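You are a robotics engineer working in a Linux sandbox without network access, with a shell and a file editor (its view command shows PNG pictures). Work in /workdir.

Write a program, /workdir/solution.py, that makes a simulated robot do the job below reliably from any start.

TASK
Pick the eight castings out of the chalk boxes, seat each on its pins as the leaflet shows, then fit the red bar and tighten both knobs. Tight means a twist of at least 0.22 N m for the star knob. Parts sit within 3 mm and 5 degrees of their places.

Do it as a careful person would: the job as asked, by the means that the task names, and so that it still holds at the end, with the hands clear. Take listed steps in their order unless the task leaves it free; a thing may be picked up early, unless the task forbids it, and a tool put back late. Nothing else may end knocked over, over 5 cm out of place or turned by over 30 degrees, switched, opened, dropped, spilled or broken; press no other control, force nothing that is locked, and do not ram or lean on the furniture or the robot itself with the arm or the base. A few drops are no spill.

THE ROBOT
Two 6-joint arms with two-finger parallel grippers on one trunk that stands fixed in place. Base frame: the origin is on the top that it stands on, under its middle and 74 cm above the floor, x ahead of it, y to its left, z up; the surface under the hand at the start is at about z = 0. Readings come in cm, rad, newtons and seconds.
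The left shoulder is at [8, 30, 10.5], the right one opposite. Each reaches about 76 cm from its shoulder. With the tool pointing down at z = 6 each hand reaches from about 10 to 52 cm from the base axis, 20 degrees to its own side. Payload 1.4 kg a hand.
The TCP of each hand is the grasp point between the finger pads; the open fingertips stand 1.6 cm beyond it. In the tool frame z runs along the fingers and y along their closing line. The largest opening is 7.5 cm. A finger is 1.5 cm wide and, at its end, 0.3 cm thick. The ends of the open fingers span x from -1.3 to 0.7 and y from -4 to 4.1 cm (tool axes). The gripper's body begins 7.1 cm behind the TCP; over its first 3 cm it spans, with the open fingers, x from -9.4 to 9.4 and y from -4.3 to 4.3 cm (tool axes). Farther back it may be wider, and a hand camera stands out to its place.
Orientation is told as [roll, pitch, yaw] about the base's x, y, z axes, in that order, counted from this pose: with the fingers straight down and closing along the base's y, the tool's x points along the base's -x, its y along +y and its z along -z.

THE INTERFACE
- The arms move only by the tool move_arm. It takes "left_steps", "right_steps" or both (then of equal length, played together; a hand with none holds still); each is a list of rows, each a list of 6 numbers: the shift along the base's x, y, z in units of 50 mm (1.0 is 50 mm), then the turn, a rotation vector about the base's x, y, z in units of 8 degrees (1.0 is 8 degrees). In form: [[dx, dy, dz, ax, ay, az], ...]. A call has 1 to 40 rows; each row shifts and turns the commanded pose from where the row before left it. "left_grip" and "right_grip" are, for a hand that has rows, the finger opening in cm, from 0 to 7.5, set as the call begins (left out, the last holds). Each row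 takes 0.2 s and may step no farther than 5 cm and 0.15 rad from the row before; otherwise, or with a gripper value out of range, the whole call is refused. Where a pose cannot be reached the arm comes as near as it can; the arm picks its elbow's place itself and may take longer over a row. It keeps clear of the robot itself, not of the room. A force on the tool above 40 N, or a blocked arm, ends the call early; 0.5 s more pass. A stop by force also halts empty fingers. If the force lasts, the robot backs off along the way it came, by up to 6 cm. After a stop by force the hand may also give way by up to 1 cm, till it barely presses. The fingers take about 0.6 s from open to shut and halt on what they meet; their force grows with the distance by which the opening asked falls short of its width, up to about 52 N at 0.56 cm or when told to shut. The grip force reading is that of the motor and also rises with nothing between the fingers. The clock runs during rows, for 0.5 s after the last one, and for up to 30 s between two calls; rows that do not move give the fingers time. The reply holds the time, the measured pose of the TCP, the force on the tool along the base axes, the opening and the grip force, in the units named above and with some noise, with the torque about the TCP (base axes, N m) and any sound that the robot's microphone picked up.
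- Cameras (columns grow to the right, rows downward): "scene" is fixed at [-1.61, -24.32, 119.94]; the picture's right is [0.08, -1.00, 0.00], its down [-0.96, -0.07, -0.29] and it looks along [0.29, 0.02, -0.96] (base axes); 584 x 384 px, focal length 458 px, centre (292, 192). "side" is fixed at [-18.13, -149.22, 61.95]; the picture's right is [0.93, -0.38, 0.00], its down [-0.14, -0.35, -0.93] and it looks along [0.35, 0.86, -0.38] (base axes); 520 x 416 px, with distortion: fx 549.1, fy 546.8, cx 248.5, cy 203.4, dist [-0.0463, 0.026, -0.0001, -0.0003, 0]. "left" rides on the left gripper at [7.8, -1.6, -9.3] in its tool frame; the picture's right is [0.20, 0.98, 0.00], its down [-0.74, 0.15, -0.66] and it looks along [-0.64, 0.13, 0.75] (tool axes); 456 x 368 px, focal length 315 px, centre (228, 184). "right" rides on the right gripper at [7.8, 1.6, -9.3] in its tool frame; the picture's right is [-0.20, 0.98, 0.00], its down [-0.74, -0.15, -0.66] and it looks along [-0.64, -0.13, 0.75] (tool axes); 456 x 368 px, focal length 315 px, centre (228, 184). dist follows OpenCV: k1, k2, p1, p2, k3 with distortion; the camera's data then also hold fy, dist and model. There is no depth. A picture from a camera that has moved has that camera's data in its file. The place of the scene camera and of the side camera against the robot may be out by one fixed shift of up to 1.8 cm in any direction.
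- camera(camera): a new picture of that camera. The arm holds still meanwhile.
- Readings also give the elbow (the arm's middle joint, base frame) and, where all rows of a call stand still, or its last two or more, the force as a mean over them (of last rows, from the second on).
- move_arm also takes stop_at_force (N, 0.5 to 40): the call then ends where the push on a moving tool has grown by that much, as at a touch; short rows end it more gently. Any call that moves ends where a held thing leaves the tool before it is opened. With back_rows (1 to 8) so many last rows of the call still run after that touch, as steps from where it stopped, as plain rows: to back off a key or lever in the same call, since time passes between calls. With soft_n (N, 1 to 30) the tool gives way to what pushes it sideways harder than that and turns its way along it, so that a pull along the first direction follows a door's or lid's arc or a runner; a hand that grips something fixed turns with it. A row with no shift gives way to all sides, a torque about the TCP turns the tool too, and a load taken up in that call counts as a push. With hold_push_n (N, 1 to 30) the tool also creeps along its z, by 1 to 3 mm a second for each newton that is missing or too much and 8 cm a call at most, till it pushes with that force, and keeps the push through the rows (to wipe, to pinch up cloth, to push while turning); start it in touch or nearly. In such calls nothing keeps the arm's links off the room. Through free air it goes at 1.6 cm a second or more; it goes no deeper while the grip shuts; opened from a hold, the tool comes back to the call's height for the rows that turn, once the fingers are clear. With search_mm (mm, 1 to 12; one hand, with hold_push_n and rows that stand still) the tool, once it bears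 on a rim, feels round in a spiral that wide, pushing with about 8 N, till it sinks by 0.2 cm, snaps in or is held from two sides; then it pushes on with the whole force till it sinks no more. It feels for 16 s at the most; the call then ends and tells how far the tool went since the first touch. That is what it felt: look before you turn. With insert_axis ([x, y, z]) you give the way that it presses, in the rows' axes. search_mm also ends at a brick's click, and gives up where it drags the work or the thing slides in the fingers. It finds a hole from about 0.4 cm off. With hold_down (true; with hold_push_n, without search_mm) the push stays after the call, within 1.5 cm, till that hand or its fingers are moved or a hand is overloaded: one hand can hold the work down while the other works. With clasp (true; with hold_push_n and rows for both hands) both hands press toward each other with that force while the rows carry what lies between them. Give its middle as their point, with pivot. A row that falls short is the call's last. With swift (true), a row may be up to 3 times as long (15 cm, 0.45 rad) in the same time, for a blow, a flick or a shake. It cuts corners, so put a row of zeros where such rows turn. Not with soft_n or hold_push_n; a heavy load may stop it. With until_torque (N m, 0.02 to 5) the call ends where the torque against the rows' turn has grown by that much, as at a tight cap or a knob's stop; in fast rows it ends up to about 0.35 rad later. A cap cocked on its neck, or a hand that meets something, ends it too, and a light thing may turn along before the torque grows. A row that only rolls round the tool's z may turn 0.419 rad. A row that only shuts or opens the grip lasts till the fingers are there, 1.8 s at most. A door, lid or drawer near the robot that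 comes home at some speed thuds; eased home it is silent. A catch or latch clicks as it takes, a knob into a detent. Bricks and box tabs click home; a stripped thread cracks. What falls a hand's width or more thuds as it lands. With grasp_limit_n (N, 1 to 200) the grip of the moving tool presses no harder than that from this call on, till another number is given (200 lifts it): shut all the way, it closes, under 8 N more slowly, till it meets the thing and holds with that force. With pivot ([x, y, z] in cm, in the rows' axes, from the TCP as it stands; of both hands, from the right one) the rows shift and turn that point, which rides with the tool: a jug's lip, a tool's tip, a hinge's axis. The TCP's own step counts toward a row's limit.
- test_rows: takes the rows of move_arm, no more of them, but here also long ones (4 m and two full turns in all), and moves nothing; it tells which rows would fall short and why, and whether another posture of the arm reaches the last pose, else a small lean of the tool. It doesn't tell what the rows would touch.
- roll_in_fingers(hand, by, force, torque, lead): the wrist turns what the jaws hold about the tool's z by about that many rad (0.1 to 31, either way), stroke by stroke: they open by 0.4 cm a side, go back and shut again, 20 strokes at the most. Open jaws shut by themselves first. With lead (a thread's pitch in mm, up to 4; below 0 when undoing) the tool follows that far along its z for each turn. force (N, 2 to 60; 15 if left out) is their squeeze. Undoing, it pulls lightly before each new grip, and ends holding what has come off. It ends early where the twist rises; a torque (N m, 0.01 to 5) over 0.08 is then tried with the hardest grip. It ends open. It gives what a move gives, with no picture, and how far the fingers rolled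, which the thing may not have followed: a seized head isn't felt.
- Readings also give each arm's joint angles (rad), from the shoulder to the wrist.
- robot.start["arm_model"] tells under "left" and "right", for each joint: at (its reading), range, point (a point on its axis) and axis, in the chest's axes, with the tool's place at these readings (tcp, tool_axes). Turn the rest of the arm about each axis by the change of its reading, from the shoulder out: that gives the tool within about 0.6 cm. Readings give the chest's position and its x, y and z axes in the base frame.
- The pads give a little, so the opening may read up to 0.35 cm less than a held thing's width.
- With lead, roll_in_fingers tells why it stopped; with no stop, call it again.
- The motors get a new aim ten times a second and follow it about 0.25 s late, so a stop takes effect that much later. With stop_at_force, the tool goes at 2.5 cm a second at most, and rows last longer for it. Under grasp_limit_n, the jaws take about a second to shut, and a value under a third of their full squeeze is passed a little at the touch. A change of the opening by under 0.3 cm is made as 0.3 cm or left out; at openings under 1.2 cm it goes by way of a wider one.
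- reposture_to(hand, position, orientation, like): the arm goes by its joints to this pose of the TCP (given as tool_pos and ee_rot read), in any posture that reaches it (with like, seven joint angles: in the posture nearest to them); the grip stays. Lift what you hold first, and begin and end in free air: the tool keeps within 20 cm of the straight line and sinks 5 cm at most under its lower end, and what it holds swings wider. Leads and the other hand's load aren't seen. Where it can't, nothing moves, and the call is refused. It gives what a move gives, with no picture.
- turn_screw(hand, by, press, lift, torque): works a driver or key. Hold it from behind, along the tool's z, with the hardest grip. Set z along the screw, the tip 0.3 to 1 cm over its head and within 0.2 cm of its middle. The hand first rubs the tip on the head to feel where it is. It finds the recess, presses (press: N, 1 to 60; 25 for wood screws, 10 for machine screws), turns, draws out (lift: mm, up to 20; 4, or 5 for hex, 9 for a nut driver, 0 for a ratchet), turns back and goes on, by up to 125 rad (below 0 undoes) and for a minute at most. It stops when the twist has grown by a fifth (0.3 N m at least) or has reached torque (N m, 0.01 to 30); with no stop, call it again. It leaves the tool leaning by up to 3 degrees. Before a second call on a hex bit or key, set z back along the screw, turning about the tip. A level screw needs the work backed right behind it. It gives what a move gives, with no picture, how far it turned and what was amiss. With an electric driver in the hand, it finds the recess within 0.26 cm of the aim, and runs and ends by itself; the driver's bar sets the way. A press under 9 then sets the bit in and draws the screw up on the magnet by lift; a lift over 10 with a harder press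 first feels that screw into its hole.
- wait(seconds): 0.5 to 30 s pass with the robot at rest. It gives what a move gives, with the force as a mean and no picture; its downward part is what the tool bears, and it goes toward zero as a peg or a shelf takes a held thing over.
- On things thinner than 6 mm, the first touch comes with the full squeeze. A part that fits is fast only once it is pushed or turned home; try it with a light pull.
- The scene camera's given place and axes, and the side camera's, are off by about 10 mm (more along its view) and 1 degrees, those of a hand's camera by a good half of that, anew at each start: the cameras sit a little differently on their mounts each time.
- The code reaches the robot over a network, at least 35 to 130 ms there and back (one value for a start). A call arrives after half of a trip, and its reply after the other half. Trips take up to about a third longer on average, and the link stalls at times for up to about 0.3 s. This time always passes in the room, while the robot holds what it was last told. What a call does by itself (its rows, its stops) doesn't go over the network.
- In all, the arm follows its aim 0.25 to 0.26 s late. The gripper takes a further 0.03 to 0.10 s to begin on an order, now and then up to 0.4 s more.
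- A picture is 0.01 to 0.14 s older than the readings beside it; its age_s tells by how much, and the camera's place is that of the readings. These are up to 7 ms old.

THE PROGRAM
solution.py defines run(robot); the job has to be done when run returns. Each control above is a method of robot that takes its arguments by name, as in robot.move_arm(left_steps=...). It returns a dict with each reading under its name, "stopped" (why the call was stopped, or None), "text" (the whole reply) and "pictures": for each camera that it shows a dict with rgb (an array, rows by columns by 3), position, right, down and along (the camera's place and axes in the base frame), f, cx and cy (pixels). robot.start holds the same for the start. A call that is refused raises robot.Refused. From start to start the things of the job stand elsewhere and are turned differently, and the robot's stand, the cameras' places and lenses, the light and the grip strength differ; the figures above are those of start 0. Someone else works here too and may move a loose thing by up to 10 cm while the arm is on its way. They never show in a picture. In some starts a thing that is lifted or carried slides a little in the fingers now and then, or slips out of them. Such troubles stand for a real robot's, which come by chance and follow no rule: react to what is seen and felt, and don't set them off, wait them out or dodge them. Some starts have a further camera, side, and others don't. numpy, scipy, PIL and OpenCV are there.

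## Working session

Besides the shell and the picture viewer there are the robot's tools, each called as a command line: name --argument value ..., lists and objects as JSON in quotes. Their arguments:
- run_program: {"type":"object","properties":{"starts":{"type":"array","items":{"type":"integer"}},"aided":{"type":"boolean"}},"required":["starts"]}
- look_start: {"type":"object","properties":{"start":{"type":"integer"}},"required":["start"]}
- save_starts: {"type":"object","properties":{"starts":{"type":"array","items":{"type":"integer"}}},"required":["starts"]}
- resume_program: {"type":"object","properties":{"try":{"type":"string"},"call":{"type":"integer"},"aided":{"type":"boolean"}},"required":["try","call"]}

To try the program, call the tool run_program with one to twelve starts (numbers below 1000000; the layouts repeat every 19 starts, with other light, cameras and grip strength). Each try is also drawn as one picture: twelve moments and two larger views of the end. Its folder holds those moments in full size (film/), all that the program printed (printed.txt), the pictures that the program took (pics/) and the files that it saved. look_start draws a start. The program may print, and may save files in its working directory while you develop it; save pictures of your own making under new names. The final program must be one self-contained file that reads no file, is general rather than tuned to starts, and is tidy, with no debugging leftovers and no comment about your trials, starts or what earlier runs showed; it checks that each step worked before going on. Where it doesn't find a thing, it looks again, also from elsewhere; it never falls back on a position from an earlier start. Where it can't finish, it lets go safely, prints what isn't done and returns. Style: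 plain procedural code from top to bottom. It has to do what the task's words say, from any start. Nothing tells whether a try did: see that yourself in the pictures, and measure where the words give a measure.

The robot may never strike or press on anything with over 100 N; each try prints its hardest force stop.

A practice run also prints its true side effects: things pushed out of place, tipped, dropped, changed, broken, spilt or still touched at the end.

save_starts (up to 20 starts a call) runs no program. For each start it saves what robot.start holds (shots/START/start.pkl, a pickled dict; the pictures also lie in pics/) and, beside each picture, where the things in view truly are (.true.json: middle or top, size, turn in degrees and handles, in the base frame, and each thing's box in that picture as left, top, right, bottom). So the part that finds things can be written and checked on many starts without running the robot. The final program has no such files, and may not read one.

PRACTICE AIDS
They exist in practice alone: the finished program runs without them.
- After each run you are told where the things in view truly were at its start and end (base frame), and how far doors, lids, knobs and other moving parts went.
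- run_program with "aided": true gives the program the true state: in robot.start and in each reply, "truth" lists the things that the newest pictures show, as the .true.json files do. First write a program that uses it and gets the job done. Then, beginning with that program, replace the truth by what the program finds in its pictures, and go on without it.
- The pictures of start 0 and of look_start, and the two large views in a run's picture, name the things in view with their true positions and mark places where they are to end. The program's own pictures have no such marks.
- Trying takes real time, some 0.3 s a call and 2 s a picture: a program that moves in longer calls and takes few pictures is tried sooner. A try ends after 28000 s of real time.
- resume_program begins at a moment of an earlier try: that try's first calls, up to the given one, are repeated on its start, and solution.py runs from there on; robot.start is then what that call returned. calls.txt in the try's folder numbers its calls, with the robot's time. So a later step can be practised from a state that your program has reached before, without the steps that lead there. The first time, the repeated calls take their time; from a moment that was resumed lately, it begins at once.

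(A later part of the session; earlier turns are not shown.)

```bash
cd /workdir; cat src/00_head.py src/90_run.py src/85_knob.py
```

```text
"""Load the pin jig: seat eight castings, fit the red keeper bar, tighten both star knobs.

Lengths are in cm and angles in rad. A pose is a 4 x 4 matrix. The scene camera gives the rough
places. The hand cameras give the exact ones: they see the fingers, the thing between them and
the yellow outlines on the jig in one picture, so the arms' own errors drop out.
"""
import cv2
import numpy as np
from numpy.linalg import inv, norm
from scipy.ndimage import map_coordinates
from scipy.optimize import minimize
from scipy.spatial.distance import cdist
from scipy.spatial.transform import Rotation

DEG = np.pi / 180
PIXEL_WEIGHT = 0.5

# ---------------------------------------------------------------- the robot

SIDES = ("left", "right")
BASE = {"left": (6.0, 30.0), "right": (6.0, -30.0)}
SHOULDER_Z, SHOULDER_OUT, UPPER_ARM, FOREARM = 10.5, 2.0, 26.4, (24.5, 6.0)
WRIST, HAND, TCP_OUT = 7.39, 16.64, 4.4
DOWN = np.diag([-1.0, 1.0, -1.0, 1.0])
JOINT_RANGE = {"left": np.array([[-1.7, -1.2, 0.6, -1.5, -1.45, -2.03], [2.55, 2.0, 3.0, 1.52, 1.45, 2.03]]),
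               "right": np.array([[-2.55, -1.2, 0.6, -1.5, -1.45, -2.03], [1.7, 2.0, 3.0, 1.52, 1.45, 2.03]])}
# Friction makes a joint trail its command by about TRAIL; LEVER is its distance from the tool.
TRAIL = np.array([0.4, 1.35, 1.2, 1.25, 0.97, 0.8]) * DEG
LEVER = np.array([40.0, 40.0, 36.0, 25.0, 18.0, 8.0])
# How far each joint gives, per cm of lever, under the weight of the bar.
GIVE = np.array([0.0, 0.05, 0.03, 0.3, 0.3, 0.3]) * DEG
# Postures of the left arm: drawn in, turned out of the other's way, and out of the scene camera's view.
TUCKED = np.array([0.0, 0.0, 1.55, 1.35, 0.0, 0.0])
ASIDE = np.array([1.1, 0.0, 1.55, 1.35, 0.0, 0.0])
AWAY = np.array([2.45, 0.5, 1.2, 1.2, 0.0, 0.0])
OPEN, TIP = 7.5, 1.6
# The hand may lean about its closing line, fingers outward, to reach farther.
LEANS = np.array([-24, -16, -8, 0, 8, 16, 24, 32, 38, 44]) * DEG
CAMERA_AT, VIEW_RAY = np.array([7.8, 0.0, -9.3]), np.array([-0.49, 0.0, 0.872])
# A finger's outline as its camera sees it, in tool axes, y counted from the gripping face.
FINGER_OUTLINE = np.array([[0.52, 2.23, -4.33], [0.57, 0.85, -1.17], [0.62, 0.31, 1.56],
                           [0.56, 0.05, 1.5], [-0.55, 0.04, 1.46], [-2.81, 0.12, -0.99]])
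# Its cross sections: z, least x, greatest x, inner y, outer y.
FINGER_SECTIONS = [(1.55, -0.55, 0.62, 0.0, 0.3), (-1.15, -2.9, 0.6, 0.05, 0.85),
                   (-4.3, -5.8, 0.7, 0.15, 2.3), (-7.0, -7.5, 0.9, 0.3, 3.6)]
# The arms refuse poses at which one of these balls (x, y, z, radius in tool axes) meets the robot's
# body, taken as upright rounded boxes: x, y, half length, half width, height, rounding.
GUARDS = np.array([(x, way * y, z, radius) for way in (-1, 1) for x, y, z, radius in
                   [(0.3, 4.9, -2.8, 1.3), (-0.5, 3.4, -4.8, 3.3), (-4.8, 0.6, -7.4, 6.9), (-4.8, 6.2, -5.6, 1.3),
                    (8.9, 2.0, -9.4, 2.0)]])
BODY = [(6, 30, 0, 0, 10.65, 5.8), (6, 30, 4.0, 11.8, 3.7, 0), (6, -30, 0, 0, 10.65, 5.8), (6, -30, 4.0, 11.8, 3.7, 0),
        (0, 0, 0, 0, 100, 4.0)]
POST_ROOM = 7.5

# ---------------------------------------------------------------- the work

# A casting is a set of bosses (x, y, radius, bore radius) joined by webs (boss, boss, half
# width at each end). Boss 0 lies under the bar; x points from there to the edge of the jig.
CASTING_HEIGHT, WEB_HEIGHT, WEB_RIB = 2.0, 1.1, (0.25, 1.5)
SHAPES = {
    "steering arm": dict(bosses=[(0, 0, 1.1, 0.5), (3.4, 0, 1.1, 0.5), (8.2, 2.6, 1.2, 0.6)],
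                         webs=[(0, 1, 0.92, 0.92), (1, 2, 0.92, 0.72)], pinned=[0, 2]),
    "hub carrier": dict(bosses=[(0, 0, 1.1, 0.5), (4.4, 0, 2.1, 1.3), (8.4, 2.4, 0.9, 0.4)],
                        webs=[(0, 1, 0.82, 1.3), (1, 2, 1.1, 0.61)], pinned=[0, 1]),
    "drop link": dict(bosses=[(0, 0, 1.1, 0.5), (8.0, 0, 1.5, 0.8)],
                      webs=[(0, 1, 0.71, 0.9)], pinned=[0, 1]),
    "caliper bracket": dict(bosses=[(0, 0, 1.1, 0.5), (8.4, 0, 1.1, 0.5), (3.0, 2.9, 1.0, 0.4)],
                            webs=[(0, 1, 0.61, 0.61), (1, 2, 0.61, 0.61), (0, 2, 0.61, 0.61)], pinned=[0, 1]),
    "wishbone": dict(bosses=[(0, 0, 1.1, 0.5), (7.8, 1.8, 1.0, 0.5), (7.8, -1.8, 1.0, 0.5)],
                     webs=[(0, 1, 0.62, 0.62), (0, 2, 0.62, 0.62)], pinned=[0, 1, 2]),
}
# Where the jaws take each shape: x, y, the directions of the jaws' faces in degrees, width, cost.
# Grips that cost ROUGH_GRIP or more serve mainly to move a casting to a handier place.
ROUGH_GRIP, SECOND_MOVE = 2.0, 40.0
GRIPS = {
    "steering arm": [(5.4, 1.1, [28], 1.7, 0.2), (3.37, 0.12, [14], 2.3, 0.6), (8.3, 2.65, [8, 48], 2.4, 2.0),
                     (8.4, 2.7, [-5, 62], 2.5, 3.0), (-0.2, 0, [-15, 15], 2.3, 2.5), (-0.3, 0, [-30, 30], 2.4, 3.5)],
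    "hub carrier": [(4.4, 0, [5, 15, 25], 4.2, 0.0), (4.4, 0, [-5, 35], 4.2, 0.4), (4.4, 0, [-15, 45], 4.2, 1.0),
                    (4.4, 0, [-25, 55], 4.3, 2.5)],
    "drop link": [(4.2, 0, [0], 1.65, 0.0), (8.0, 0, [-25, -12, 12, 25], 3.0, 2.0), (8.2, 0, [-40, 40], 3.1, 3.0)],
    "caliper bracket": [(3.0, 1.65, [0], 4.5, 0.0), (3.0, 1.6, [-10, 10], 4.6, 2.0), (8.6, 0, [-28, -14], 2.4, 3.0),
                        (-0.3, -0.1, [22, 37], 2.5, 3.5)],
    "wishbone": [(4.8, 0, [0], 3.9, 0.0), (7.8, 0, [0], 5.6, 2.0), (-0.2, 0, [-15, 15], 2.3, 3.0),
                 (-0.3, 0, [-30, 30], 2.4, 4.0)],
}
# A fallen thing may be met with the jaws turned by this much about their x and z.
SKEWS = np.array([(0, 0), (20, 0), (-20, 0), (0, 15), (0, -15)]) * DEG
# The nests in the leaflet's order: shape, hand (-1 is its mirror image), row, y on the jig.
NESTS = {
    "far steering arm": ("steering arm", 1, 1, 9.48), "far hub carrier": ("hub carrier", -1, 1, 4.21),
    "drop link": ("drop link", 1, 1, -3.61), "far caliper bracket": ("caliper bracket", -1, 1, -9.43),
    "near caliper bracket": ("caliper bracket", 1, -1, 12.23), "wishbone": ("wishbone", 1, -1, 3.61),
    "near steering arm": ("steering arm", -1, -1, -4.97), "near hub carrier": ("hub carrier", 1, -1, -10.23),
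}
ROW_X, OUTLINE_GAP = 1.52, 0.1
# The jig's origin is the middle of its plate's top.
PLATE_HALF, PLATE_TOP = (12.5, 17.8), 1.2
PAD_TOP, INNER_PIN_TOP, PIN_TOP, POST_TOP, STUD_TOP, STUD_Y = 0.6, 2.4, 3.7, 2.6, 4.5, 15.8
PAD_OUT, JIG_CELL = 0.35, 0.05
RIM_IN, RIM_OUT, RIM_Z, RING_POINTS = 0.01, 0.04, 0.03, 28
BAR_HALF, BAR_THICK, RIB_HALF, RIB_TOP = (17.2, 2.2), 0.8, (11.0, 0.6), 2.4
KNOB_HEIGHT, KNOB_HUB, STAR_FOOT, STAR_CORE, LOBE_OUT, LOBE_RADIUS = 2.7, 0.8, 1.57, 1.39, 1.376, 0.53
# A knob drops by LEAD_IN onto its stud before the thread takes. It is turned on to TIGHT (N m).
LEAD_IN, PITCH, TIGHT = 0.33, 0.125, 0.6
# A thing is lined up HOVER over its pins. If it doesn't go on, it is aimed a little aside the next time.
HOVER = 0.5
NUDGES = [(0, 0), (0, 0), (0.17, 0), (-0.17, 0), (0, 0.17), (0, -0.17)]
# How far from its nest a thing may seem to lie, along its own axes, when it is on its pins.
IN_NEST = {"casting": (0.35, 0.35, 0.35), "bar": (0.8, 0.35, 0.5), "knob": (0.5, 0.5, 0.5)}
LEAFLET_SLOPE, WALL_X = 2.75, 75.0
# The robot's post and the feet of its arms: x, y, radius, height.
FIXTURES = [(0, 0, 6.5, 4.0), (0, 0, 4.0, 100.0), (6, 30, 5.5, 30.0), (6, -30, 5.5, 30.0)]
FOOT_PLATE = (3.6, 11.4)
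# The height maps: corner and number of cells.
MAP, MAP_CELL = (np.array([-30.0, -105.0]), (440, 840)), 0.25
# Where things are looked for: corner and size.
TABLE = np.array([-10.0, -90.0]), (85, 180)

# ---------------------------------------------------------------- the belief

# One vector holds what the hand cameras teach: the jig's x, y, yaw and z, the x, y and yaw of the
# loose thing in view, and for each arm six joint offsets, two sags and the camera's tilt.
JIG_AT, LOOSE_AT = slice(0, 4), slice(4, 7)
ARM_AT = {"left": slice(7, 18), "right": slice(18, 29)}
DOUBT = np.r_[4.0, 4.0, 0.05, 0.1, 4.0, 4.0, 0.5, np.tile(np.repeat([2.0, 0.7, 0.6], [6, 2, 3]) * DEG, 2)]
VIEW_NOISE = np.array([0.3 * DEG] * 3 + [0.12] * 3)
# How far a fit may stray from its prior, for a thing on the table and for one in the hand.
ON_TABLE = np.array([0.015, 0.015, 0.1, 0.6, 0.6, 0.3])
IN_HAND = np.array([0.03, 0.03, 0.1, 0.3, 0.3, 0.1])


# ---------------------------------------------------------------- the job

def new_job(robot):
    models = [*map(casting_model, NESTS), bar_model(), knob_model("left knob", 1), knob_model("right knob", -1)]
    return {"robot": robot, "arms": {side: new_arm(robot.start, side) for side in SIDES},
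            "models": {model["name"]: model for model in models},
            "outlines": jig_map(), "jig": jig_model(), "body": body_model(), "belief": np.zeros(len(DOUBT)),
            "doubt": np.diag(DOUBT ** 2), "scene fix": np.eye(4), "jig seen": False, "leaflet": None,
            "places": {}, "sure": set(), "done": set(), "fallen": set(), "dead ends": [], "bare": np.zeros(MAP[1], bool)}


def get_bearings(job):
    """Parks the arms, finds the jig and the leaflet, calibrates both arms, and surveys the table."""
    draw_maps(job)
    for arm in job["arms"].values():
        drive(job, arm, joint_path(arm["q"], TUCKED + [arm["q"][0], 0, 0, 0, 0, 0], 0.0, 5.0), rest=0)
        park(job, arm, AWAY)
    pic = scene_picture(job)
    score, rough = spot_rectangle(pic, "blue", PLATE_HALF, PLATE_TOP)
    if score < 0.2:
        return False
    job["belief"][JIG_AT] = *rough[:2, 3], yaw_of(rough), PLATE_TOP
    job["jig seen"], job["leaflet"] = True, spot_leaflet(pic, rough)
    draw_maps(job)
    for side in sorted(SIDES, key=lambda side: -norm(rough[:2, 3] - BASE[side])):
        if not calibrate(job, job["arms"][side], 5 if norm(rough[:2, 3] - BASE[side]) < 48 else 3):
            return False
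    job["scene fix"] = shift(*(jig_of(job["belief"]) - rough)[:2, 3])
    pic["pose"] = job["scene fix"] @ pic["given"]
    job["leaflet"] = spot_leaflet(pic, jig_of(job["belief"]))
    survey(job, pic)
    return True


def install(job, name):
    """Gets one thing into its place on the jig, starting over from a new look after each mishap."""
    model = job["models"][name]
    for _ in range(12):
        if name in job["fallen"]:
            recover(job, name, job["places"][name], 18.0)
            job["fallen"].discard(name)
        if name in job["done"] or not find(job, name):
            return
        plan = plan_move(job, name)
        if plan is None:
            return
        arm, origin = job["arms"][plan["side"]], levelled(job["places"][name], 0.0)
        if not pick(job, arm, name, plan["grip"]):
            note_setback(job, name, plan)
        elif plan["spot"] is not None:
            set_down(job, arm, plan["spot"])
        elif seat(job, arm, plan["turn"]):
            fast = model["kind"] != "knob" or tighten(job, arm)
            let_go(job, arm, arm["gap"] + (1.1 if model["kind"] == "casting" else 2.2))
            if (fast and check_off(job, arm, name)) or model["kind"] == "knob":
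                return
            job["fallen"].add(name)
        elif arm["thing"]:
            note_setback(job, name, plan)
            set_down(job, arm, origin)
        if arm["gap"] < 0.5:
            let_go(job, arm, 0.0)


def load_jig(job):
    """The leaflet's steps in their order. A casting that fails is tried again after the others."""
    for step in (list(NESTS), ["red bar"], ["left knob", "right knob"]):
        for name in step + [name for name in step if name in NESTS]:
            if name not in job["done"]:
                install(job, name)
        if not job["done"].issuperset(step):
            return


def clear_away(job):
    """Lays down whatever a hand still holds, and parks the arms."""
    draw_maps(job)
    for arm in job["arms"].values():
        if arm["thing"]:
            spots = free_spots(job, arm["thing"])
            spots = spots[leeway(job, arm["side"], spots @ inv(arm["held"])) > 0]
            here = thing_of(job, arm)
            set_down(job, arm, min(spots, key=lambda spot: norm(spot - here), default=levelled(here, 0.0)))
        park(job, arm, ASIDE)


def run(robot):
    job = new_job(robot)
    try:
        if get_bearings(job):
            load_jig(job)
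    except (robot.Refused, cv2.error, ValueError) as error:
        print("Stopped:", error)
    clear_away(job)
    left = [name for name in job["models"] if name not in job["done"]]
    print("Not done: " + ", ".join(left) if left else "Done: castings seated, bar fitted, both knobs tight.")


# ---------------------------------------------------------------- turning the knobs

def screw_poses(job, arm, foot, angles, pitch=0.0):
    """The tool's poses when it is turned clockwise by these angles about a knob whose foot is at this point."""
    poses = shift(*foot) @ hinge(2, yaw_of(thing_of(job, arm)) - angles)
    poses[:, 2, 3] -= pitch * angles / (2 * np.pi)
    return poses @ inv(arm["held"])


def turning_room(job, arm, foot, way):
    """How far the hand can turn about the knob: clockwise for way 1, else the other way."""
    angles = np.arange(0, 200, 5) * DEG
    free = leeway(job, arm["side"], screw_poses(job, arm, foot, way * angles)) > 0.04
    return angles[np.argmin(np.r_[free[1:], False])]


def stroke(job, arm, foot, angle, pace, pitch=0.0, **options):
    """Turns the hand clockwise about the knob, by pace a row."""
    poses = screw_poses(job, arm, foot, np.linspace(0, angle, int(abs(angle) / pace) + 2)[1:], pitch)
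    return drive(job, arm, joints_for(job, arm["side"], poses), touching=True, **options)


def start_thread(job, arm, above):
    """Presses the held knob lightly on its stud and turns it. True if a light pull then doesn't lift it."""
    pressed = shift(z=-HOVER - LEAD_IN - 0.25) @ above
    slide(job, arm, pressed @ inv(arm["held"]), 0.3, touching=True)
    angle = turning_room(job, arm, pressed[:3, 3], 1)
    stroke(job, arm, pressed[:3, 3], angle, 5 * DEG)
    tool = tool_of(job, arm)
    slide(job, arm, shift(z=0.9) @ tool, 0.4, touching=True)
    if arm["thing"] and tool_of(job, arm)[2, 3] < tool[2, 3] + 0.4:
        slide(job, arm, tool, 0.4, touching=True)
        return True
    if arm["thing"] and slide(job, arm, shift(z=1.3) @ tool, 0.4):
        stroke(job, arm, thing_of(job, arm)[:3, 3], -angle, 7.5 * DEG)
    return False


def draw_tight(job, arm, foot):
    """Turns on in small steps. True once the knob resists with the twist asked for."""
    for pose in screw_poses(job, arm, foot, np.arange(1, 13) * 1.5 * DEG):
        if arm["twist"] > TIGHT:
            return True
        drive(job, arm, joints_for(job, arm["side"], pose[None]), touching=True)
    return False


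def tighten(job, arm):
    """Turns the started knob down stroke by stroke, slowly toward the end of its thread, till it is tight."""
    model, foot = arm["thing"], thing_of(job, arm)[:3, 3]
    job["places"][model["name"]], arm["thing"] = thing_of(job, arm), None
    arm["held"] = inv(model["grips"][(model["leans"] == 0) & ~model["rough"]][0])
    turns_left = (model["entry"] - LEAD_IN) / PITCH
    while turns_left > -3:
        set_fingers(job, arm, 5.8)
        stroke(job, arm, foot, -(turning_room(job, arm, foot, -1) // (60 * DEG)) * 60 * DEG, 7.5 * DEG)
        if not arm["in_step"]:
            get_in_step(job, arm)
        settle(job, arm, screw_poses(job, arm, foot, np.zeros(1))[0], np.zeros((1, 3)), 0.3, 1)
        set_fingers(job, arm, 0.0)
        angle, before = turning_room(job, arm, foot, 1), arm["q"][5]
        if not 3.0 < arm["gap"] < 4.1 or angle < 30 * DEG:
            return False
        whole = stroke(job, arm, foot, angle, (7.5 if turns_left > 1.5 else 3.0) * DEG, PITCH, until_torque=0.3)
        turns = (angle if whole else max(before - arm["q"][5], 0.3)) / (2 * np.pi)
        turns_left, foot = turns_left - turns, foot - [0, 0, PITCH * turns]
        if (arm["twist"] > 0.25 or not whole) and draw_tight(job, arm, foot):
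            return True
    return False
```

```bash
cd /workdir; cat src/50_arm.py src/60_see.py
```

```text
# ---------------------------------------------------------------- the arms

def read_pose(reply, side):
    T = shift(*reply[side + "_tool_pos"])
    T[:3, :3] = Rotation.from_euler("xyz", reply[side + "_ee_rot"]).as_matrix()
    return T @ DOWN


def new_arm(start, side):
    tool = read_pose(start, side)
    mount = inv(tool) @ prepared(start["pictures"][side])["given"]
    return dict(side=side, q=inverse(side, tool), command=inverse(side, tool), bias=np.zeros(6), trail=TRAIL.copy(),
                gap=start[side + "_finger_gap"], given_mount=mount, mount=mount, in_step=True, thing=None, held=None)


def joint_errors(errors, q):
    """How far the joints truly lie from their readings: offsets, and sag as the arm stretches."""
    forearm = np.sin(q[..., 1] + q[..., 2])
    total = errors[:6] + np.zeros_like(q)
    total[..., 1] += errors[6] * (np.sin(q[..., 1]) + forearm - 1.3)
    total[..., 2] += errors[7] * (forearm - 0.9)
    return total


def pose_at(belief, side, q):
    errors = belief[ARM_AT[side]]
    return forward(side, q + joint_errors(errors, q)) @ turn(*errors[8:])


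def tool_of(job, arm):
    return pose_at(job["belief"], arm["side"], arm["q"])


def joints_for(job, side, T):
    """The joint readings at which the tool truly has this pose."""
    errors = job["belief"][ARM_AT[side]]
    q = inverse(side, T @ turn(*-errors[8:]))
    return q - joint_errors(errors, q - errors[:6])


def body_gap(side, q):
    """How far the hand and the forearm stay from the robot's own body at a stack of joint readings."""
    tool = forward(side, q)
    out = np.stack([np.cos(q[..., 0]), np.sin(q[..., 0])], -1)
    wrist = (tool @ [-TCP_OUT, 0, -HAND, 1])[..., :2] - BASE[side]
    nearest = BASE[side] + out * np.clip(-out @ BASE[side], 0, norm(wrist, axis=-1))[..., None]
    balls, gaps = apply_each(tool, GUARDS[:, :3]), []
    for x, y, *half, rounding in BODY:
        beyond = abs(balls - [x, y, 0]) - half
        gaps.append(norm(np.maximum(beyond, 0), axis=-1) + np.minimum(beyond.max(-1), 0) - rounding - GUARDS[:, 3])
    return np.minimum(np.min(gaps, (0, -1)), norm(nearest, axis=-1) - POST_ROOM)


def leeway(job, side, poses):
    """How far the joints stay from their limits at these poses, in rad; nearness to the body counts alike."""
    q, (low, high) = joints_for(job, side, poses), JOINT_RANGE[side]
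    bend = q[..., 2] + job["belief"][ARM_AT[side]][2] - low[2]
    room = np.minimum((np.minimum(q - low, high - q) - TRAIL).min(-1), bend)
    near = (room > -0.1) & (poses[..., 0, 3] < 26)
    room[near] = np.minimum(room[near], 0.05 * (body_gap(side, q[near]) - 0.5))
    return room


def thing_of(job, arm):
    return tool_of(job, arm) @ arm["held"]


def send(job, arm, rows, **options):
    """One call of move_arm. False if it ended early, which leaves the arm's command about where the arm is.

    A thing that has slipped out of the fingers is taken to lie below them.
    """
    reply = job["robot"].move_arm(**{arm["side"] + "_steps": rows}, **options)
    for side, each in job["arms"].items():
        each["q"] = inverse(side, read_pose(reply, side))
        each["gap"], each["twist"] = reply[side + "_finger_gap"], reply[side + "_torque"][2]
    if arm["thing"] and arm["gap"] < 0.5:
        job["fallen"].add(arm["thing"]["name"])
        job["places"][arm["thing"]["name"]], arm["thing"] = levelled(thing_of(job, arm), 0.0), None
    if reply["stopped"] or "out of reach" in reply["text"]:
        arm["command"], arm["in_step"] = arm["q"].copy(), False
        return False
    return True


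def get_in_step(job, arm):
    """Gives the arm its command outright, as rows only add to a command that an early end left unknown."""
    pose = forward(arm["side"], arm["command"]) @ DOWN
    try:
        job["robot"].reposture_to(hand=arm["side"], position=pose[:3, 3].tolist(),
                                  orientation=Rotation.from_matrix(pose[:3, :3]).as_euler("xyz").tolist())
    except job["robot"].Refused:
        return
    arm["in_step"] = send(job, arm, [[0.0] * 6])


def rows_for(arm, commands):
    """The rows of move_arm that lead through these joint commands."""
    rows = []
    for q in np.clip(commands, *JOINT_RANGE[arm["side"]]):
        before, after = forward(arm["side"], arm["command"]), forward(arm["side"], q)
        row = np.r_[(after - before)[:3, 3] / 5, untwist(after @ inv(before))[:3] / (8 * DEG)]
        parts = int(max(norm(row[:3]), norm(row[3:])) / 0.98) + 1
        rows += [(row / parts).tolist()] * parts
        arm["command"] = q
    return rows


def sag(arm, path):
    """How far the joints give under the held thing's weight, along a path of joint readings."""
    if not arm["thing"]:
        return 0.0
    heights = forward(arm["side"], path[:, None] + 1e-3 * np.eye(7, 6))[..., 2, :] @ arm["held"][:, 3]
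    return arm["thing"]["weight"] * GIVE * (heights[:, :6] - heights[:, 6:]) / 1e-3


def drive(job, arm, path, rest=2, touching=False, **options):
    """Follows a path of joint readings, each joint led by as much as it trails. False if it was stopped."""
    path = np.vstack([arm["q"], path])
    ways, way, last = np.zeros_like(path), np.zeros(6), path[0]
    for k, q in enumerate(path):
        moves = abs(q - last) * LEVER > 0.04
        ways[k] = way = np.where(moves, np.sign(q - last), way)
        last = np.where(moves, q, last)
    ways = np.where(ways == 0, ways[(ways != 0).argmax(0), np.arange(6)], ways)
    lead = ways * arm["trail"]
    lead[:, 1] *= 0.3 + 0.6 * (np.sin(path[:, 1]) + np.sin(path[:, 1] + path[:, 2]))
    commands = np.where(ways == 0, arm["command"], path + arm["bias"] + lead + sag(arm, path))
    if "until_torque" in options:
        # The stop goes by the axis of the first row's turn, so that row only rolls.
        commands = np.vstack([arm["command"] + [0, 0, 0, 0, 0, 0.01 * ways[0, 5]], commands])
    rows = rows_for(arm, commands) + [[0.0] * 6] * rest
    if not all(send(job, arm, rows[k:k + 40], **options) for k in range(0, len(rows), 40)):
        return False
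    if not touching:
        miss = np.clip(path[-1] - arm["q"], -TRAIL, TRAIL) * abs(way) * (0.5 if len(path) < 8 else 0.2)
        arm["bias"] = np.clip(0.9 * arm["bias"] + miss, -1.3 * TRAIL, 1.3 * TRAIL)
        arm["trail"] = np.clip(arm["trail"] + 0.3 * miss * way, 0.6 * TRAIL, 1.5 * TRAIL)
    return True


def slide(job, arm, goal, pace=1.0, **options):
    """Moves the tool along a straight line, by about pace cm a row."""
    start = tool_of(job, arm)
    way = untwist(inv(start) @ goal)
    count = int(max(norm(way[3:]), 25 * norm(way[:3])) / pace) + 1
    poses = np.array([start @ twist(way * k / count) for k in range(1, count + 1)])
    return drive(job, arm, joints_for(job, arm["side"], poses), **options)


def miss_of(job, arm, goal, points):
    """How far the worst of these points of the tool lies from where the goal puts it."""
    return norm(apply(tool_of(job, arm), points) - apply(goal, points), axis=1).max()


def settle(job, arm, goal, points, tolerance, tries=4):
    for _ in range(tries):
        if miss_of(job, arm, goal, points) < tolerance or not slide(job, arm, goal):
            break


def set_fingers(job, arm, opening):
    send(job, arm, [[0.0] * 6], **{arm["side"] + "_grip": float(opening)})


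def open_hand(job, arm):
    if arm["gap"] < OPEN - 0.5:
        set_fingers(job, arm, OPEN)


def joint_path(start, goal, lift, pace):
    """Joint readings from start to goal, drawn toward the tucked posture on the way by this share."""
    t = np.linspace(0, 1, 101)[:, None]
    swing = np.clip((t - 0.2 * lift) / (1 - 0.4 * lift), 0, 1)
    path = start + swing * (goal - start)
    path[:, 1:5] += lift * np.clip(np.minimum(t, 1 - t) / 0.25, 0, 1) * (TUCKED - path)[:, 1:5]
    length = np.r_[0, np.cumsum(norm(np.diff(path, axis=0) * np.maximum(LEVER, 37), axis=1) + 1e-6)]
    count = int(length[-1] / pace) + 3
    share = np.arange(1, count + 1) / count
    ease = min(0.5, 2.5 / count)
    share = np.cumsum(np.minimum(np.minimum(share, 1 - share + 0.5 / count) / ease, 1))
    return np.stack([np.interp(share / share[-1] * length[-1], length, joint) for joint in path.T], 1)


def swing_to(job, arm, q):
    """Goes through free air to these joint readings, no higher than it has to."""
    best, points = None, hand_points(arm["gap"])
    if arm["thing"]:
        points = np.r_[points, apply(arm["held"], arm["thing"]["relief"][::41])]
    for lift in (0, 0.1, 0.2, 0.35, 0.5, 0.75, 1.0):
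        path = np.vstack([arm["q"], joint_path(arm["q"], q, lift, 1.5)])
        poses = pose_at(job["belief"], arm["side"], path)
        room = clearance(job["wide map"], poses, points)
        room = np.minimum(room, body_gap(arm["side"], path) - 1.0)
        steps = np.arange(len(room))
        wanted = np.minimum(1.2, np.minimum(room[0] + 0.1 * steps, room[-1] + 0.1 * steps[::-1]) - 0.3)
        if best is None or (room - wanted).min() > best[0]:
            best = ((room - wanted).min(), lift)
        if best[0] >= 0:
            break
    arrived = drive(job, arm, joint_path(arm["q"], q, best[1], 3.5 if arm["thing"] else 5.0))
    if arrived and not arm["in_step"]:
        get_in_step(job, arm)
    return arrived


def park(job, arm, posture):
    q = posture * [np.sign(BASE[arm["side"]][1]), 1, 1, 1, 1, 1]
    if abs(arm["q"] - q)[:4].max() > 0.15:
        swing_to(job, arm, np.r_[q[:5], np.clip(arm["q"][5], -1, 1)])


def travel(job, arm, goal):
    """Takes the tool to a pose in free air, once the other arm is out of its way."""
    for other in job["arms"].values():
        if other is not arm and other["q"][0] * np.sign(BASE[other["side"]][1]) < ASIDE[0] - 0.2:
            park(job, other, ASIDE)
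    return swing_to(job, arm, joints_for(job, arm["side"], goal))


# ---------------------------------------------------------------- room to move

def hand_points(gap):
    """Points on the fingers, the gripper's body and its camera, in tool axes."""
    fingers = [(x, way * (gap / 2 + y), z) for way in (-1, 1)
               for level in np.linspace(FINGER_SECTIONS[:-1], FINGER_SECTIONS[1:], 4).reshape(-1, 5)
               for z, back, front, inner, outer in [level]
               for x in np.linspace(back, front, 4) for y in (inner, outer)]
    body = grid_of((5.0, 2.5), (4.3, 4.3), (7.0, 3.5)) + [-TCP_OUT, 0, -14.1]
    camera = grid_of((1.6, 1.6), (3.2, 1.6), (1.5, 3.0)) + [7.8, 0, -9.3]
    return np.r_[fingers, body, camera]


def map_cells(xy):
    return np.clip(np.rint((xy - MAP[0]) / MAP_CELL).astype(int), 0, np.array(MAP[1]) - 1)


def heights_over(heights, poses, points):
    """For each pose, how high each of these points of the tool is over what stands below it."""
    world = apply_each(poses, points)
    cells = map_cells(world[..., :2])
    return world[..., 2] - heights[cells[..., 0], cells[..., 1]]


def clearance(heights, poses, points):
    return heights_over(heights, poses, points).min(1)


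def raise_map(heights, points):
    cells = map_cells(points[:, :2])
    np.maximum.at(heights, (cells[:, 0], cells[:, 1]), points[:, 2])


def disc(x, y, radius, z):
    xy = grid_of(*[(radius, MAP_CELL / 2)] * 2)
    return at_height(xy[norm(xy, axis=1) <= radius] + [x, y], z)


def leaflet_face(ends, beyond):
    """Points on the sloping front of the leaflet's stand, given the ends of its foot, and this far beyond its sides."""
    start, end = ends
    xy = grid_of((5.0, MAP_CELL / 2), (norm(end - start) / 2 + beyond, MAP_CELL / 2)) + [5, 0]
    stand = flat(*(start + end) / 2, np.arctan2(start[0] - end[0], end[1] - start[1]))
    return apply(stand, at_height(xy, 1.5 + xy[:, 0] * LEAFLET_SLOPE))


def draw_maps(job, without=None, standing=None):
    """Height maps of all that stands on the table, grown by a small margin and by a wide one."""
    heights = np.zeros(MAP[1], np.float32)
    for x, y, radius, z in FIXTURES:
        raise_map(heights, disc(x, y, radius, z))
    heights[map_cells(np.array([WALL_X, 0]))[0]:] = 100
    if job["jig seen"]:
        raise_map(heights, apply(jig_of(job["belief"]), job["jig"]["relief"]))
    for name, T in job["places"].items():
        if name != without:
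            raise_map(heights, apply(T, job["models"][name]["relief"]))
    if standing is not None:
        hand = apply(tool_of(job, standing), grid_of((10.0, 0.5), (5.0, 0.5), (10.0, 2.0)) - [0, 0, 10])
        raise_map(heights, at_height(hand[:, :2], 100.0))
    for key, cells, beyond in (("close map", 3, -1.0), ("wide map", 13, 1.0)):
        if job["leaflet"] is not None:
            raise_map(heights, leaflet_face(job["leaflet"], beyond))
        job[key] = cv2.dilate(heights, cv2.getStructuringElement(cv2.MORPH_ELLIPSE, (cells, cells)))

# ---------------------------------------------------------------- looking and learning

def jig_of(belief):
    return flat(*belief[JIG_AT])


def loose_of(belief):
    return flat(*belief[LOOSE_AT])


def aim_camera(job, pic):
    """Gives a hand camera's picture the pose that the belief puts it at."""
    arm = job["arms"][pic["side"]]
    pic["tool"] = pose_at(job["belief"], arm["side"], pic["q"])
    pic["pose"] = pic["tool"] @ arm["mount"]
    return pic


def look(job, arm):
    side = arm["side"]
    pic = prepared(job["robot"].camera(camera=side)["pictures"][side])
    arm["q"] = inverse(side, pic["given"] @ inv(arm["given_mount"]))
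    pic = aim_camera(job, dict(pic, side=side, q=arm["q"], gap=arm["gap"]))
    pic["hidden"] = finger_mask(pic, pic["tool"], arm["gap"])
    return pic


def learn(job, pic, place, fit):
    """Updates the belief from one sighting of a thing whose pose is place(belief).

    Returns the thing's pose as the arm should take it from where it is now.
    """
    side, mount = pic["side"], job["arms"][pic["side"]]["mount"]
    seen = inv(pic["pose"]) @ fit["pose"]

    def miss(belief):
        return untwist(inv(pose_at(belief, side, pic["q"]) @ mount @ seen) @ place(belief))

    blur = 4 * fit["covariance"]
    noise = blur + np.diag(VIEW_NOISE ** 2)
    belief, doubt = job["belief"], job["doubt"]
    for _ in range(2):
        r, jacobian = linearised(miss, belief)
        r = r + jacobian @ (job["belief"] - belief)
        scatter = jacobian @ doubt @ jacobian.T + noise
        surprise = max(1.0, r @ inv(scatter) @ r / 20)
        gain = doubt @ jacobian.T @ inv(scatter + (surprise ** 2 - 1) * noise)
        belief = job["belief"] - gain @ r
    job["belief"], job["doubt"] = belief, doubt - gain @ jacobian @ doubt
    return aim_camera(job, pic)["pose"] @ seen @ twist(blur @ inv(noise) @ miss(belief))


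def see_jig(job, pic):
    """The jig's pose as this picture shows it, or as believed where too little of it shows."""
    jig = jig_of(job["belief"])
    fit = fit_jig(pic, job["outlines"], jig, np.array([0.02] * 3 + [0.6] * 3), 0.8)
    if fit["count"] >= 150 and fit["match"] >= 0.45:
        jig = learn(job, pic, jig_of, fit)
    return jig


def hide(pic, T, points):
    """Leaves what a thing with these outermost points covers out of later fits."""
    corners = np.clip(project(pic, T, points), -2000, 2000).astype(np.int32)
    cv2.fillConvexPoly(pic["hidden"], cv2.convexHull(corners), 1.0)


def view_poses(target, yaws, leans, distances):
    """Tool poses whose camera has the target in the free part of its picture, with their costs."""
    options = [(yaw, lean, distance) for yaw in yaws for lean in leans for distance in distances]
    poses = [shift(*target) @ turn(z=yaw) @ turn(y=-lean) @ DOWN @ shift(*-(CAMERA_AT + distance * VIEW_RAY))
             for yaw, lean, distance in options]
    return np.array(poses), np.array([distance + 20 * abs(lean) for _, lean, distance in options])


def view_from(job, side, target, yaw, distances, yaw_cost):
    """The best free pose from which this hand sees the target, turned about as wished: (cost, pose)."""
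    yaws = yaw + np.arange(-12, 12) * 15 * DEG
    poses, costs = view_poses(target, yaws, np.arange(-10, 31, 10) * DEG, distances)
    costs = costs + yaw_cost * np.repeat(abs(yaws - yaw), len(poses) // len(yaws))
    free = (leeway(job, side, poses) > 0.02) & (clearance(job["wide map"], poses, hand_points(OPEN)) > 2.0)
    costs = np.where(free & (poses[:, 2, 3] > 6.0), costs, np.inf)
    return costs.min(), poses[costs.argmin()]


def fit_mount(arm, pics):
    """Finds where the camera sits on the hand, from the open fingers in its pictures."""
    fits = []
    for pic in pics:
        pic, edges = dict(pic, pose=arm["given_mount"], hidden=0 * pic["hidden"]), finger_edges(pic["gap"])
        rough = best_shift(pic, "shade", edges, np.eye(4), grid_of(*[(1.6, 0.16)] * 3), 2.5)[0]
        fits.append(fit_edges(pic, "shade", edges, np.eye(4), np.array([0.01] * 3 + [0.6] * 3), rough))
    fits = sorted(fits, key=lambda fit: -fit["match"])[:(len(fits) + 1) // 2]
    arm["mount"] = inv(twist(np.median([untwist(fit["pose"]) for fit in fits], 0))) @ arm["given_mount"]


def calibrate(job, arm, views):
    """Looks at the jig from several sides, to learn where it is and how the arm errs."""
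    side, pics = arm["side"], []
    jig = jig_of(job["belief"])
    toward = np.arctan2(jig[1, 3] - BASE[side][1], jig[0, 3] - BASE[side][0])
    open_hand(job, arm)
    for x, y, yaw in ((0, 0, 0), (-4, 8, -70), (4, -8, 70), (4, 8, 0), (-4, -8, 0))[:views]:
        cost, pose = view_from(job, side, apply(jig, (x, y, 0)), toward + yaw * DEG, (26, 30, 36), 20.0)
        if np.isfinite(cost) and travel(job, arm, pose):
            pics.append(look(job, arm))
    if not pics:
        return False
    fit_mount(arm, pics)
    for pic in pics:
        pic["hidden"] = finger_mask(aim_camera(job, pic), pic["tool"], pic["gap"])
    wide = np.array([0.06] * 3 + [3.0, 3.0, 1.5])
    trials = [(fit_jig(pic, job["outlines"], jig @ shift(z=z) @ turn(z=half), wide, 7.0), half, pic)
              for pic in pics for half in (0.0, np.pi) for z in (-1.0, 1.0)]
    fit, half, first = max(trials, key=lambda trial: trial[0]["count"] * trial[0]["match"])
    if fit["count"] < 200 or fit["match"] < 0.45:
        return False
    job["belief"][JIG_AT][2] += half
    learn(job, first, jig_of, fit)
    for pic in pics:
        fit = fit_jig(aim_camera(job, pic), job["outlines"], jig_of(job["belief"]), wide / 2, 3.0)
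        if pic is not first and fit["count"] >= 200 and fit["match"] >= 0.45:
            learn(job, pic, jig_of, fit)
    return True


def scene_picture(job):
    """A picture of the scene camera, with the robot masked out."""
    pic = prepared(job["robot"].camera(camera="scene")["pictures"]["scene"])
    pic["pose"] = job["scene fix"] @ pic["given"]
    limbs = [((0, 0, 0), (0, 0, 4), 6.0)]
    for side, arm in job["arms"].items():
        foot, tool = np.array([*BASE[side], 0.0]), tool_of(job, arm)
        elbow = apply(shift(*foot) @ turn(z=arm["q"][0]) @ shift(SHOULDER_OUT, 0, SHOULDER_Z) @ turn(y=arm["q"][1]),
                      (0, 0, UPPER_ARM))
        wrist, body = apply(tool, [(-TCP_OUT, 0, -HAND - WRIST), (0, 0, -7)])
        limbs += [(foot, foot + [0, 0, SHOULDER_Z], 6.5), (foot + [0, 0, SHOULDER_Z], elbow, 5.5),
                  (elbow, wrist, 7.0), (wrist, body, 9.5)]
    for start, end, radius in limbs:
        points = np.linspace(start, end, 30)
        for pixel, depth in zip(project(pic, np.eye(4), points), apply(inv(pic["pose"]), points)[:, 2]):
            cv2.circle(pic["hidden"], tuple(np.clip(pixel, -5000, 5000).astype(int).tolist()),
                       int(radius * pic["f"] / max(depth, 20)), 1.0, -1)
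    return pic


def note_bare_table(job, pic):
    """Notes which cells of the map show nothing but the table, or chalk on it."""
    view, visible = top_view(pic, "shade", MAP[0], np.multiply(MAP[1], MAP_CELL), MAP_CELL, 0.5)
    even = cv2.morphologyEx(view, cv2.MORPH_OPEN, np.ones((5, 5), np.uint8))
    level = np.clip((even - np.median(even[visible])) * 100 + 128, 0, 255).astype(np.uint8)
    odd = abs(level.astype(int) - cv2.medianBlur(level, 61)) > 16
    odd |= top_view(pic, "red", MAP[0], np.multiply(MAP[1], MAP_CELL), MAP_CELL, 0.5)[0] > 0.3
    job["bare"][visible] = cv2.dilate(odd.astype(np.uint8), np.ones((9, 9), np.uint8))[visible] == 0
```

```bash
cd /workdir; cat runs/014_start107/log.txt | cut -c1-220 | head -60; cat runs/014_start107/printed.txt | head; ls runs/014_start107 runs/014_start107/d runs/014_start107/pics | head -50; cat hooks.py | head -150
```

```text
   1    5.7 drive l 11 err [-0.1  -0.22 -0.18] dq [-0.1   0.04  0.35  0.33  0.   -0.47] F [1.4, 3.8, 1.8] Mz -0.05 gap 7.5
   2    9.7 drive l 14 err [-0.12 -0.06 -0.11] dq [ 0.34  0.15  0.01 -0.13 -0.27  0.53] F [4.3, -3.6, -0.9] Mz -0.01 gap 7.5
   3   11.8 drive r 7 err [-0.21 -0.14 -0.18] dq [-0.18  0.12  0.27  0.33 -0.14  0.12] F [3.9, -0.4, 2.3] Mz -0.04 gap 7.5
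   4   17.8 drive r 23 err [-0.06 -0.12 -0.15] dq [-0.14  0.45 -0.34  0.05  0.54 -0.03] F [3.8, 2.9, -1.8] Mz -0.05 gap 7.5
   5   17.8 scene #1
   7   31.7 drive r 31 err [-0.22 -0.06 -0.08] dq [ 0.25 -0.36  0.75 -0.3  -0.21 -0.06] F [-2.5, -6.1, -1.9] Mz -0.04 gap 7.5
   8   31.7 look #2 <28.42 16.71 10.26 yaw 64.2 tilt 29.9>
   9   34.1 drive r 6 err [0.13 0.   0.04] dq [-0.07 -0.27  0.48 -0.46 -0.23 -0.09] F [-1.7, -7.4, -2.3] Mz 0.05 gap 7.5
  10   34.1 look #3 <24.45 21.19 12.42 yaw 68.8 tilt 30.2>
  11   37.8 drive r 12 err [-0.4  -0.21 -1.07] dq [ 0.07  0.78  0.8   0.41  0.19 -0.05] F [-3.9, -2.4, -0.8] Mz -0.02 gap 7.5
  12   37.8 look #4 <39.64 7.77 9.28 yaw 103.7 tilt 29.2>
  12   37.8 calibrated False [33.5 26.5  0.   1.2] [0. 0. 0. 0. 0. 0. 0. 0. 0. 0. 0.] [0.   0.   0.01 0.01 0.09 1.01]
  13   44.3 drive l 14 err [-0.11 -0.21 -0.12] dq [-0.08 -0.07  0.33  0.29  0.26  0.5 ] F [1.2, 3.1, 2.0] Mz -0.03 gap 7.5
  14   50.5 drive r 21 err [-0.09  0.19 -0.  ] dq [ 0.05 -0.13  0.09  0.38 -0.07 -0.09] F [2.1, -2.5, 2.2] Mz -0.03 gap 7.5
  14   50.5 END real 69 cpu 7
Not done: far steering arm, far hub carrier, drop link, far caliper bracket, near caliper bracket, wishbone, near steering arm, near hub carrier, red bar, left knob, right knob
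runs/014_start107:
calls.txt
d
film
film.png
log.txt
pics
printed.txt
solution.py

runs/014_start107/d:
001.pkl
002.pkl
003.pkl
004.pkl
moves.pkl

runs/014_start107/pics:
000_left.json
000_left.png
000_right.json
000_right.png
000_scene.json
000_scene.png
000_side.json
000_side.png
008_scene.json
008_scene.png
012_right.json
012_right.png
015_right.json
015_right.png
017_right.json
017_right.png
# development only: wraps the functions of sol.py with tracing
import pickle as _pk, time as _tm, os as _os, traceback as _tb
np.set_printoptions(precision=2,suppress=True,linewidth=200)
_S=dict(n=0,t=0.,pic=0,depth=0,calls=0,job=None)
_os.makedirs('d',exist_ok=True)
_out=open('log.txt','w')
def _p(*a): print('%4d %6.1f'%(_S['calls'],_S['t']),'  '*_S['depth']+' '.join(str(x) for x in a),flush=True,file=_out)
def _fmt(x):
    if isinstance(x,np.ndarray) and x.shape==(4,4): return '<%.2f %.2f %.2f yaw %.1f tilt %.1f>'%(*x[:3,3],yaw_of(x if x[2,2]>0 else x@DOWN)/DEG,tilt_of(x if x[2,2]>0 else x@DOWN)/DEG)
    if isinstance(x,dict):
        if 'robot' in x or 'shade' in x: return ''
        if 'command' in x: return x['side']
        if 'relief' in x: return x['name']
        return '{'+' '.join('%s=%s'%(k,_fmt(v)) for k,v in x.items() if k not in('covariance','good'))+'}'
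    if isinstance(x,(float,np.floating)): return '%.2f'%x
    if isinstance(x,list): return ''
    if isinstance(x,tuple): return '('+' '.join(_fmt(v) for v in x)+')'
    if isinstance(x,np.ndarray): return str(x).replace('\n','') if x.size<12 else ''
    return str(x)
def _trace(name,enter=True):
    f=globals().get(name)
    if f is None: return
    def g(*a,**k):
        if enter: _p(name,*[_fmt(x) for x in a]); _S['depth']+=1
        try: r=f(*a,**k)
        finally:
            if enter: _S['depth']-=1
        if r is not None or not enter: _p('=>' if enter else name,_fmt(r))
        return r
    globals()[name]=g
class _Robot:
    def __init__(s,r): s.r=r; s.start=r.start; s.Refused=r.Refused
    def __getattr__(s,n):
        f=getattr(s.r,n)
        def g(**k):
            r=f(**k); _S['calls']+=1
            if 'time_s' in r: _S['t']=r['time_s']
            if r.get('stopped'): _p('STOPPED',r['stopped'])
            if n not in('move_arm','camera'): _p(n)
            elif n=='move_arm':
                ex=[l for l in r['text'].split('\n') if l and not l.startswith(('left_','right_','time_s','chest','left joints','right joints','stops so far'))]
                if ex: _p('TEXT',' | '.join(ex)[:400])
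            _S['last']=r
            if 'truth' in r and n=='camera': _S['truth']=r['truth']
            return r
        return g
_drive=drive
def drive(job,arm,path,rest=2,touching=False,**k):
    q0=arm['q'].copy(); r=_drive(job,arm,path,rest,touching,**k); s=arm['side']
    e=tool_of(job,arm)[:3,3]-pose_at(job['belief'],s,path[-1])[:3,3]
    _p('drive',s[0],len(path),'err',e,'dq',np.degrees(arm['q']-path[-1]),'F',_S['last'][s+'_wrist_force'],'Mz',_S['last'][s+'_torque'][2],'gap',arm['gap'])
    _S.setdefault('moves',[]).append((s,q0,np.array(path),arm['q'].copy(),arm['command'].copy(),touching))
    return r
_look=look
def look(job,arm):
    p=_look(job,arm); _S['pic']+=1; p['n']=_S['pic']; _p('look #%d'%p['n'],_fmt(p['tool']))
    _pk.dump({k:v for k,v in p.items() if k not in('colour','shade','red','blue','hidden')}|dict(belief=job['belief'].copy(),mount=arm['mount'],places=dict(job['places']),call=_S['calls']),open('d/%03d.pkl'%p['n'],'wb'))
    return p
_scene=scene_picture
def scene_picture(job):
    p=_scene(job); _S['pic']+=1; p['n']=_S['pic']; _p('scene #%d'%p['n'])
    _pk.dump({k:v for k,v in p.items() if k not in('colour','shade','red','blue')}|dict(belief=job['belief'].copy()),open('d/%03d.pkl'%p['n'],'wb'))
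    return p
_mn=match_near
def match_near(pic,model,T,*a,**k):
    f=_mn(pic,model,T,*a,**k); d=untwist(inv(T)@f['pose'])
    if f['match']>.5 or a[0]!=.25:
        _p('match',_fmt(model),'%.2f seen %.2f'%(f['match'],f['seen']),'d',np.degrees(d[:3]),d[3:])
    with open('d/fits.pkl','ab') as o: _pk.dump((pic.get('n'),model['name'],inv(pic['pose'])@T,inv(pic['pose'])@f['pose'],f['match']),o)
    return f
_learn=learn
def learn(job,pic,place,fit):
    d=untwist(inv(place(job['belief']))@fit['pose']); r=_learn(job,pic,place,fit)
    if place is jig_of: _p('jig n',fit['count'],'%.2f'%fit['match'],np.degrees(d[:3]),d[3:])
    return r
_sv=survey
def survey(job,pic):
    _sv(job,pic); _p('survey',{n:_fmt(T) for n,T in job['places'].items() if n not in job['sure']},'leaflet',_fmt(job['leaflet']))
_cal=calibrate
def calibrate(job,arm,n):
    r=_cal(job,arm,n); _p('calibrated',r,job['belief'][:4],np.degrees(job['belief'][ARM_AT[arm['side']]]),untwist(inv(arm['given_mount'])@arm['mount'])); return r
_pm=plan_move
def plan_move(job,name,*a,**k):
    r=_pm(job,name,*a,**k); m=job['models'][name]
    _p('plan',name,_fmt(job['places'][name]),_fmt(r),'' if r is None else 'lean %d cost %.1f'%(m['leans'][r['grip']]/DEG,m['costs'][r['grip']])); return r
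_sf=set_fingers
def set_fingers(job,arm,opening,**k):
    _sf(job,arm,opening,**k); _p('fingers %.1f'%opening,'gap',arm['gap'],'force',_S['last'][arm['side']+'_grasp_force'])
_TN={'far steering arm':'left-hand steering arm','far hub carrier':'right-hand hub carrier','drop link':'drop link','far caliper bracket':'right-hand caliper bracket','near caliper bracket':'left-hand caliper bracket','wishbone':'wishbone','near steering arm':'right-hand steering arm','near hub carrier':'left-hand hub carrier','bar':'keeper bar','red bar':'keeper bar','knob':'star knob','left knob':'star knob','right knob':'star knob'}
def _true(m): return ' '.join('%s y%d t%d'%(t['centre'],t['yaw'],t['tilt']) for t in _S.get('truth',[]) if t['name']==_TN[m['name']])
_ch=check_hold
def check_hold(job,arm,pic):
    h=arm['held']; r=_ch(job,arm,pic); d=untwist(arm['held']@inv(h)); _p('hold',r,np.degrees(d[:3]),d[3:],'TRUE',_true(arm['thing'])); return r
_ip=check_off
def check_off(job,arm,name):
    r=_ip(job,arm,name); _p('TRUE',_true(job['models'][name])); return r
_lc=locate
def locate(job,model,pics,target):
    r=_lc(job,model,pics,target); _p('pics',pics[0].get('n'),'found',borne_out(model,pics,r),apply(r,(model['relief'].max(0)+model['relief'].min(0))/2),int(tilt_of(r)/DEG),'TRUE',_true(model))
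    with open('d/located.pkl','ab') as o: _pk.dump(dict(name=model['name'],pics=[p.get('n') for p in pics],T=r,target=target,places=dict(job['places']),done=set(job['done']),belief=job['belief'].copy(),leaflet=job['leaflet'],bare=job['bare'].copy(),truth=_S.get('truth'),call=_S['calls']),o)
    return r
def _checkpoint(name):
    f=globals().get(name)
    if f is None: return
    def g(job,*a,**k):
        _pk.dump({x:v for x,v in job.items() if x not in('robot','models','outlines','jig','body','close map','wide map')},open('d/job_%d.pkl'%_S['calls'],'wb'))
        _p('CHECKPOINT',name,*[_fmt(x) for x in a]); return f(job,*a,**k)
    globals()[name]=g
for _n in ('find','pick','seat','set_down','line_up','recognise','lower','start_thread','draw_tight','check_bar_end','view_bar_end','check_off','tighten','note_setback','take','let_go','recover','set_upright','locate','plan_righting'): _trace(_n)
for _n in ('load_casting','install'): _checkpoint(_n)
def resumed(robot,path):
    job=new_job.__wrapped__(robot,path) if hasattr(new_job,'__wrapped__') else None
    return job
def load_job(robot,path):
    saved=_pk.load(open(path,'rb')); global new_arm
    keep=new_arm; new_arm=lambda start,side: saved['arms'][side]
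    job=new_job(robot); new_arm=keep; job.update(saved); [a.setdefault('in_step',True) for a in job['arms'].values()]; draw_maps(job); _S['calls']=int(path.split('_')[-1][:-4]); return job
_run=run
def run(robot):
    t=_tm.time()
    try: (globals().get('experiment') or _run)(_Robot(robot))
    except Exception: print(_tb.format_exc()[-700:]); _p(_tb.format_exc())
    _pk.dump(_S.get('moves'),open('d/moves.pkl','wb')); _p('END real',round(_tm.time()-t),'cpu',round(_tm.process_time()))
    _out.close()
```

```bash
cd /workdir; python dv.py 14_107 1 2 3 4 2>&1 | tail -3; cat dv.py | head -50
```

```text
from sol import *
import pickle,glob,sys,os
from vis import save,grid
np.set_printoptions(precision=2,suppress=True,linewidth=200)
M={n:casting_model(n) for n in NESTS}; M['bar']=M['red bar']=bar_model(); M['knob']=M['left knob']=knob_model('left knob',1); M['right knob']=knob_model('right knob',-1)
def rundir(r): return glob.glob('/workdir/runs/%03d_start%s'%(int(str(r).split('_')[0]),str(r).split('_')[1] if '_' in str(r) else '*'))[0]
def load(r,n):
    d=pickle.load(open(rundir(r)+'/d/%03d.pkl'%n,'rb')); p=prepared(d); p.update(d)
    if 'tool' in d: p['hidden']=finger_mask(p,p['tool'],p['gap'])
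    return p
def fits(r):
    out=[]
    try:
        with open(rundir(r)+'/d/fits.pkl','rb') as f:
            while True: out.append(pickle.load(f))
    except (EOFError,FileNotFoundError): return out
def draw(p,z=2,fl=()):
    im=cv2.resize(p['rgb'],None,fx=z,fy=z,interpolation=cv2.INTER_CUBIC)
    cv2.drawContours(im,cv2.findContours((cv2.resize(p['hidden'],None,fx=z,fy=z)>.5).astype(np.uint8),cv2.RETR_LIST,cv2.CHAIN_APPROX_NONE)[0],-1,(80,80,255),1)
    for m,T,c in fl:
        for u in project(p,T,edges_of(m,p,T)[:,0]): cv2.circle(im,(int(u[0]*z*4),int(u[1]*z*4)),3,c,-1,cv2.LINE_AA,2)
    cv2.putText(im,str(p.get('n','')),(5,20),0,.7,(255,255,0),2); return im
if __name__=='__main__':
    r=sys.argv[1]; F=fits(r); ims=[]; ns=[int(a) for a in sys.argv[2:]]; z=float(os.environ.get('Z',1.5 if len(ns)<=4 else 1.1))
    for n in ns:
        p=load(r,n); f=[x for x in F if x[0]==n]; f=sorted(f,key=lambda x:-x[4])[:1] if len(f)>3 else f[-1:]
        ims.append(draw(p,z,[(M[x[1]],p['pose']@x[3],(0,255,0)) for x in f]))
    H=max(i.shape[0] for i in ims);W=max(i.shape[1] for i in ims)
    save('a',grid([np.pad(i,((0,H-i.shape[0]),(0,W-i.shape[1]),(0,0))) for i in ims],min(len(ims),2 if len(ns)<=4 else 3)))
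```

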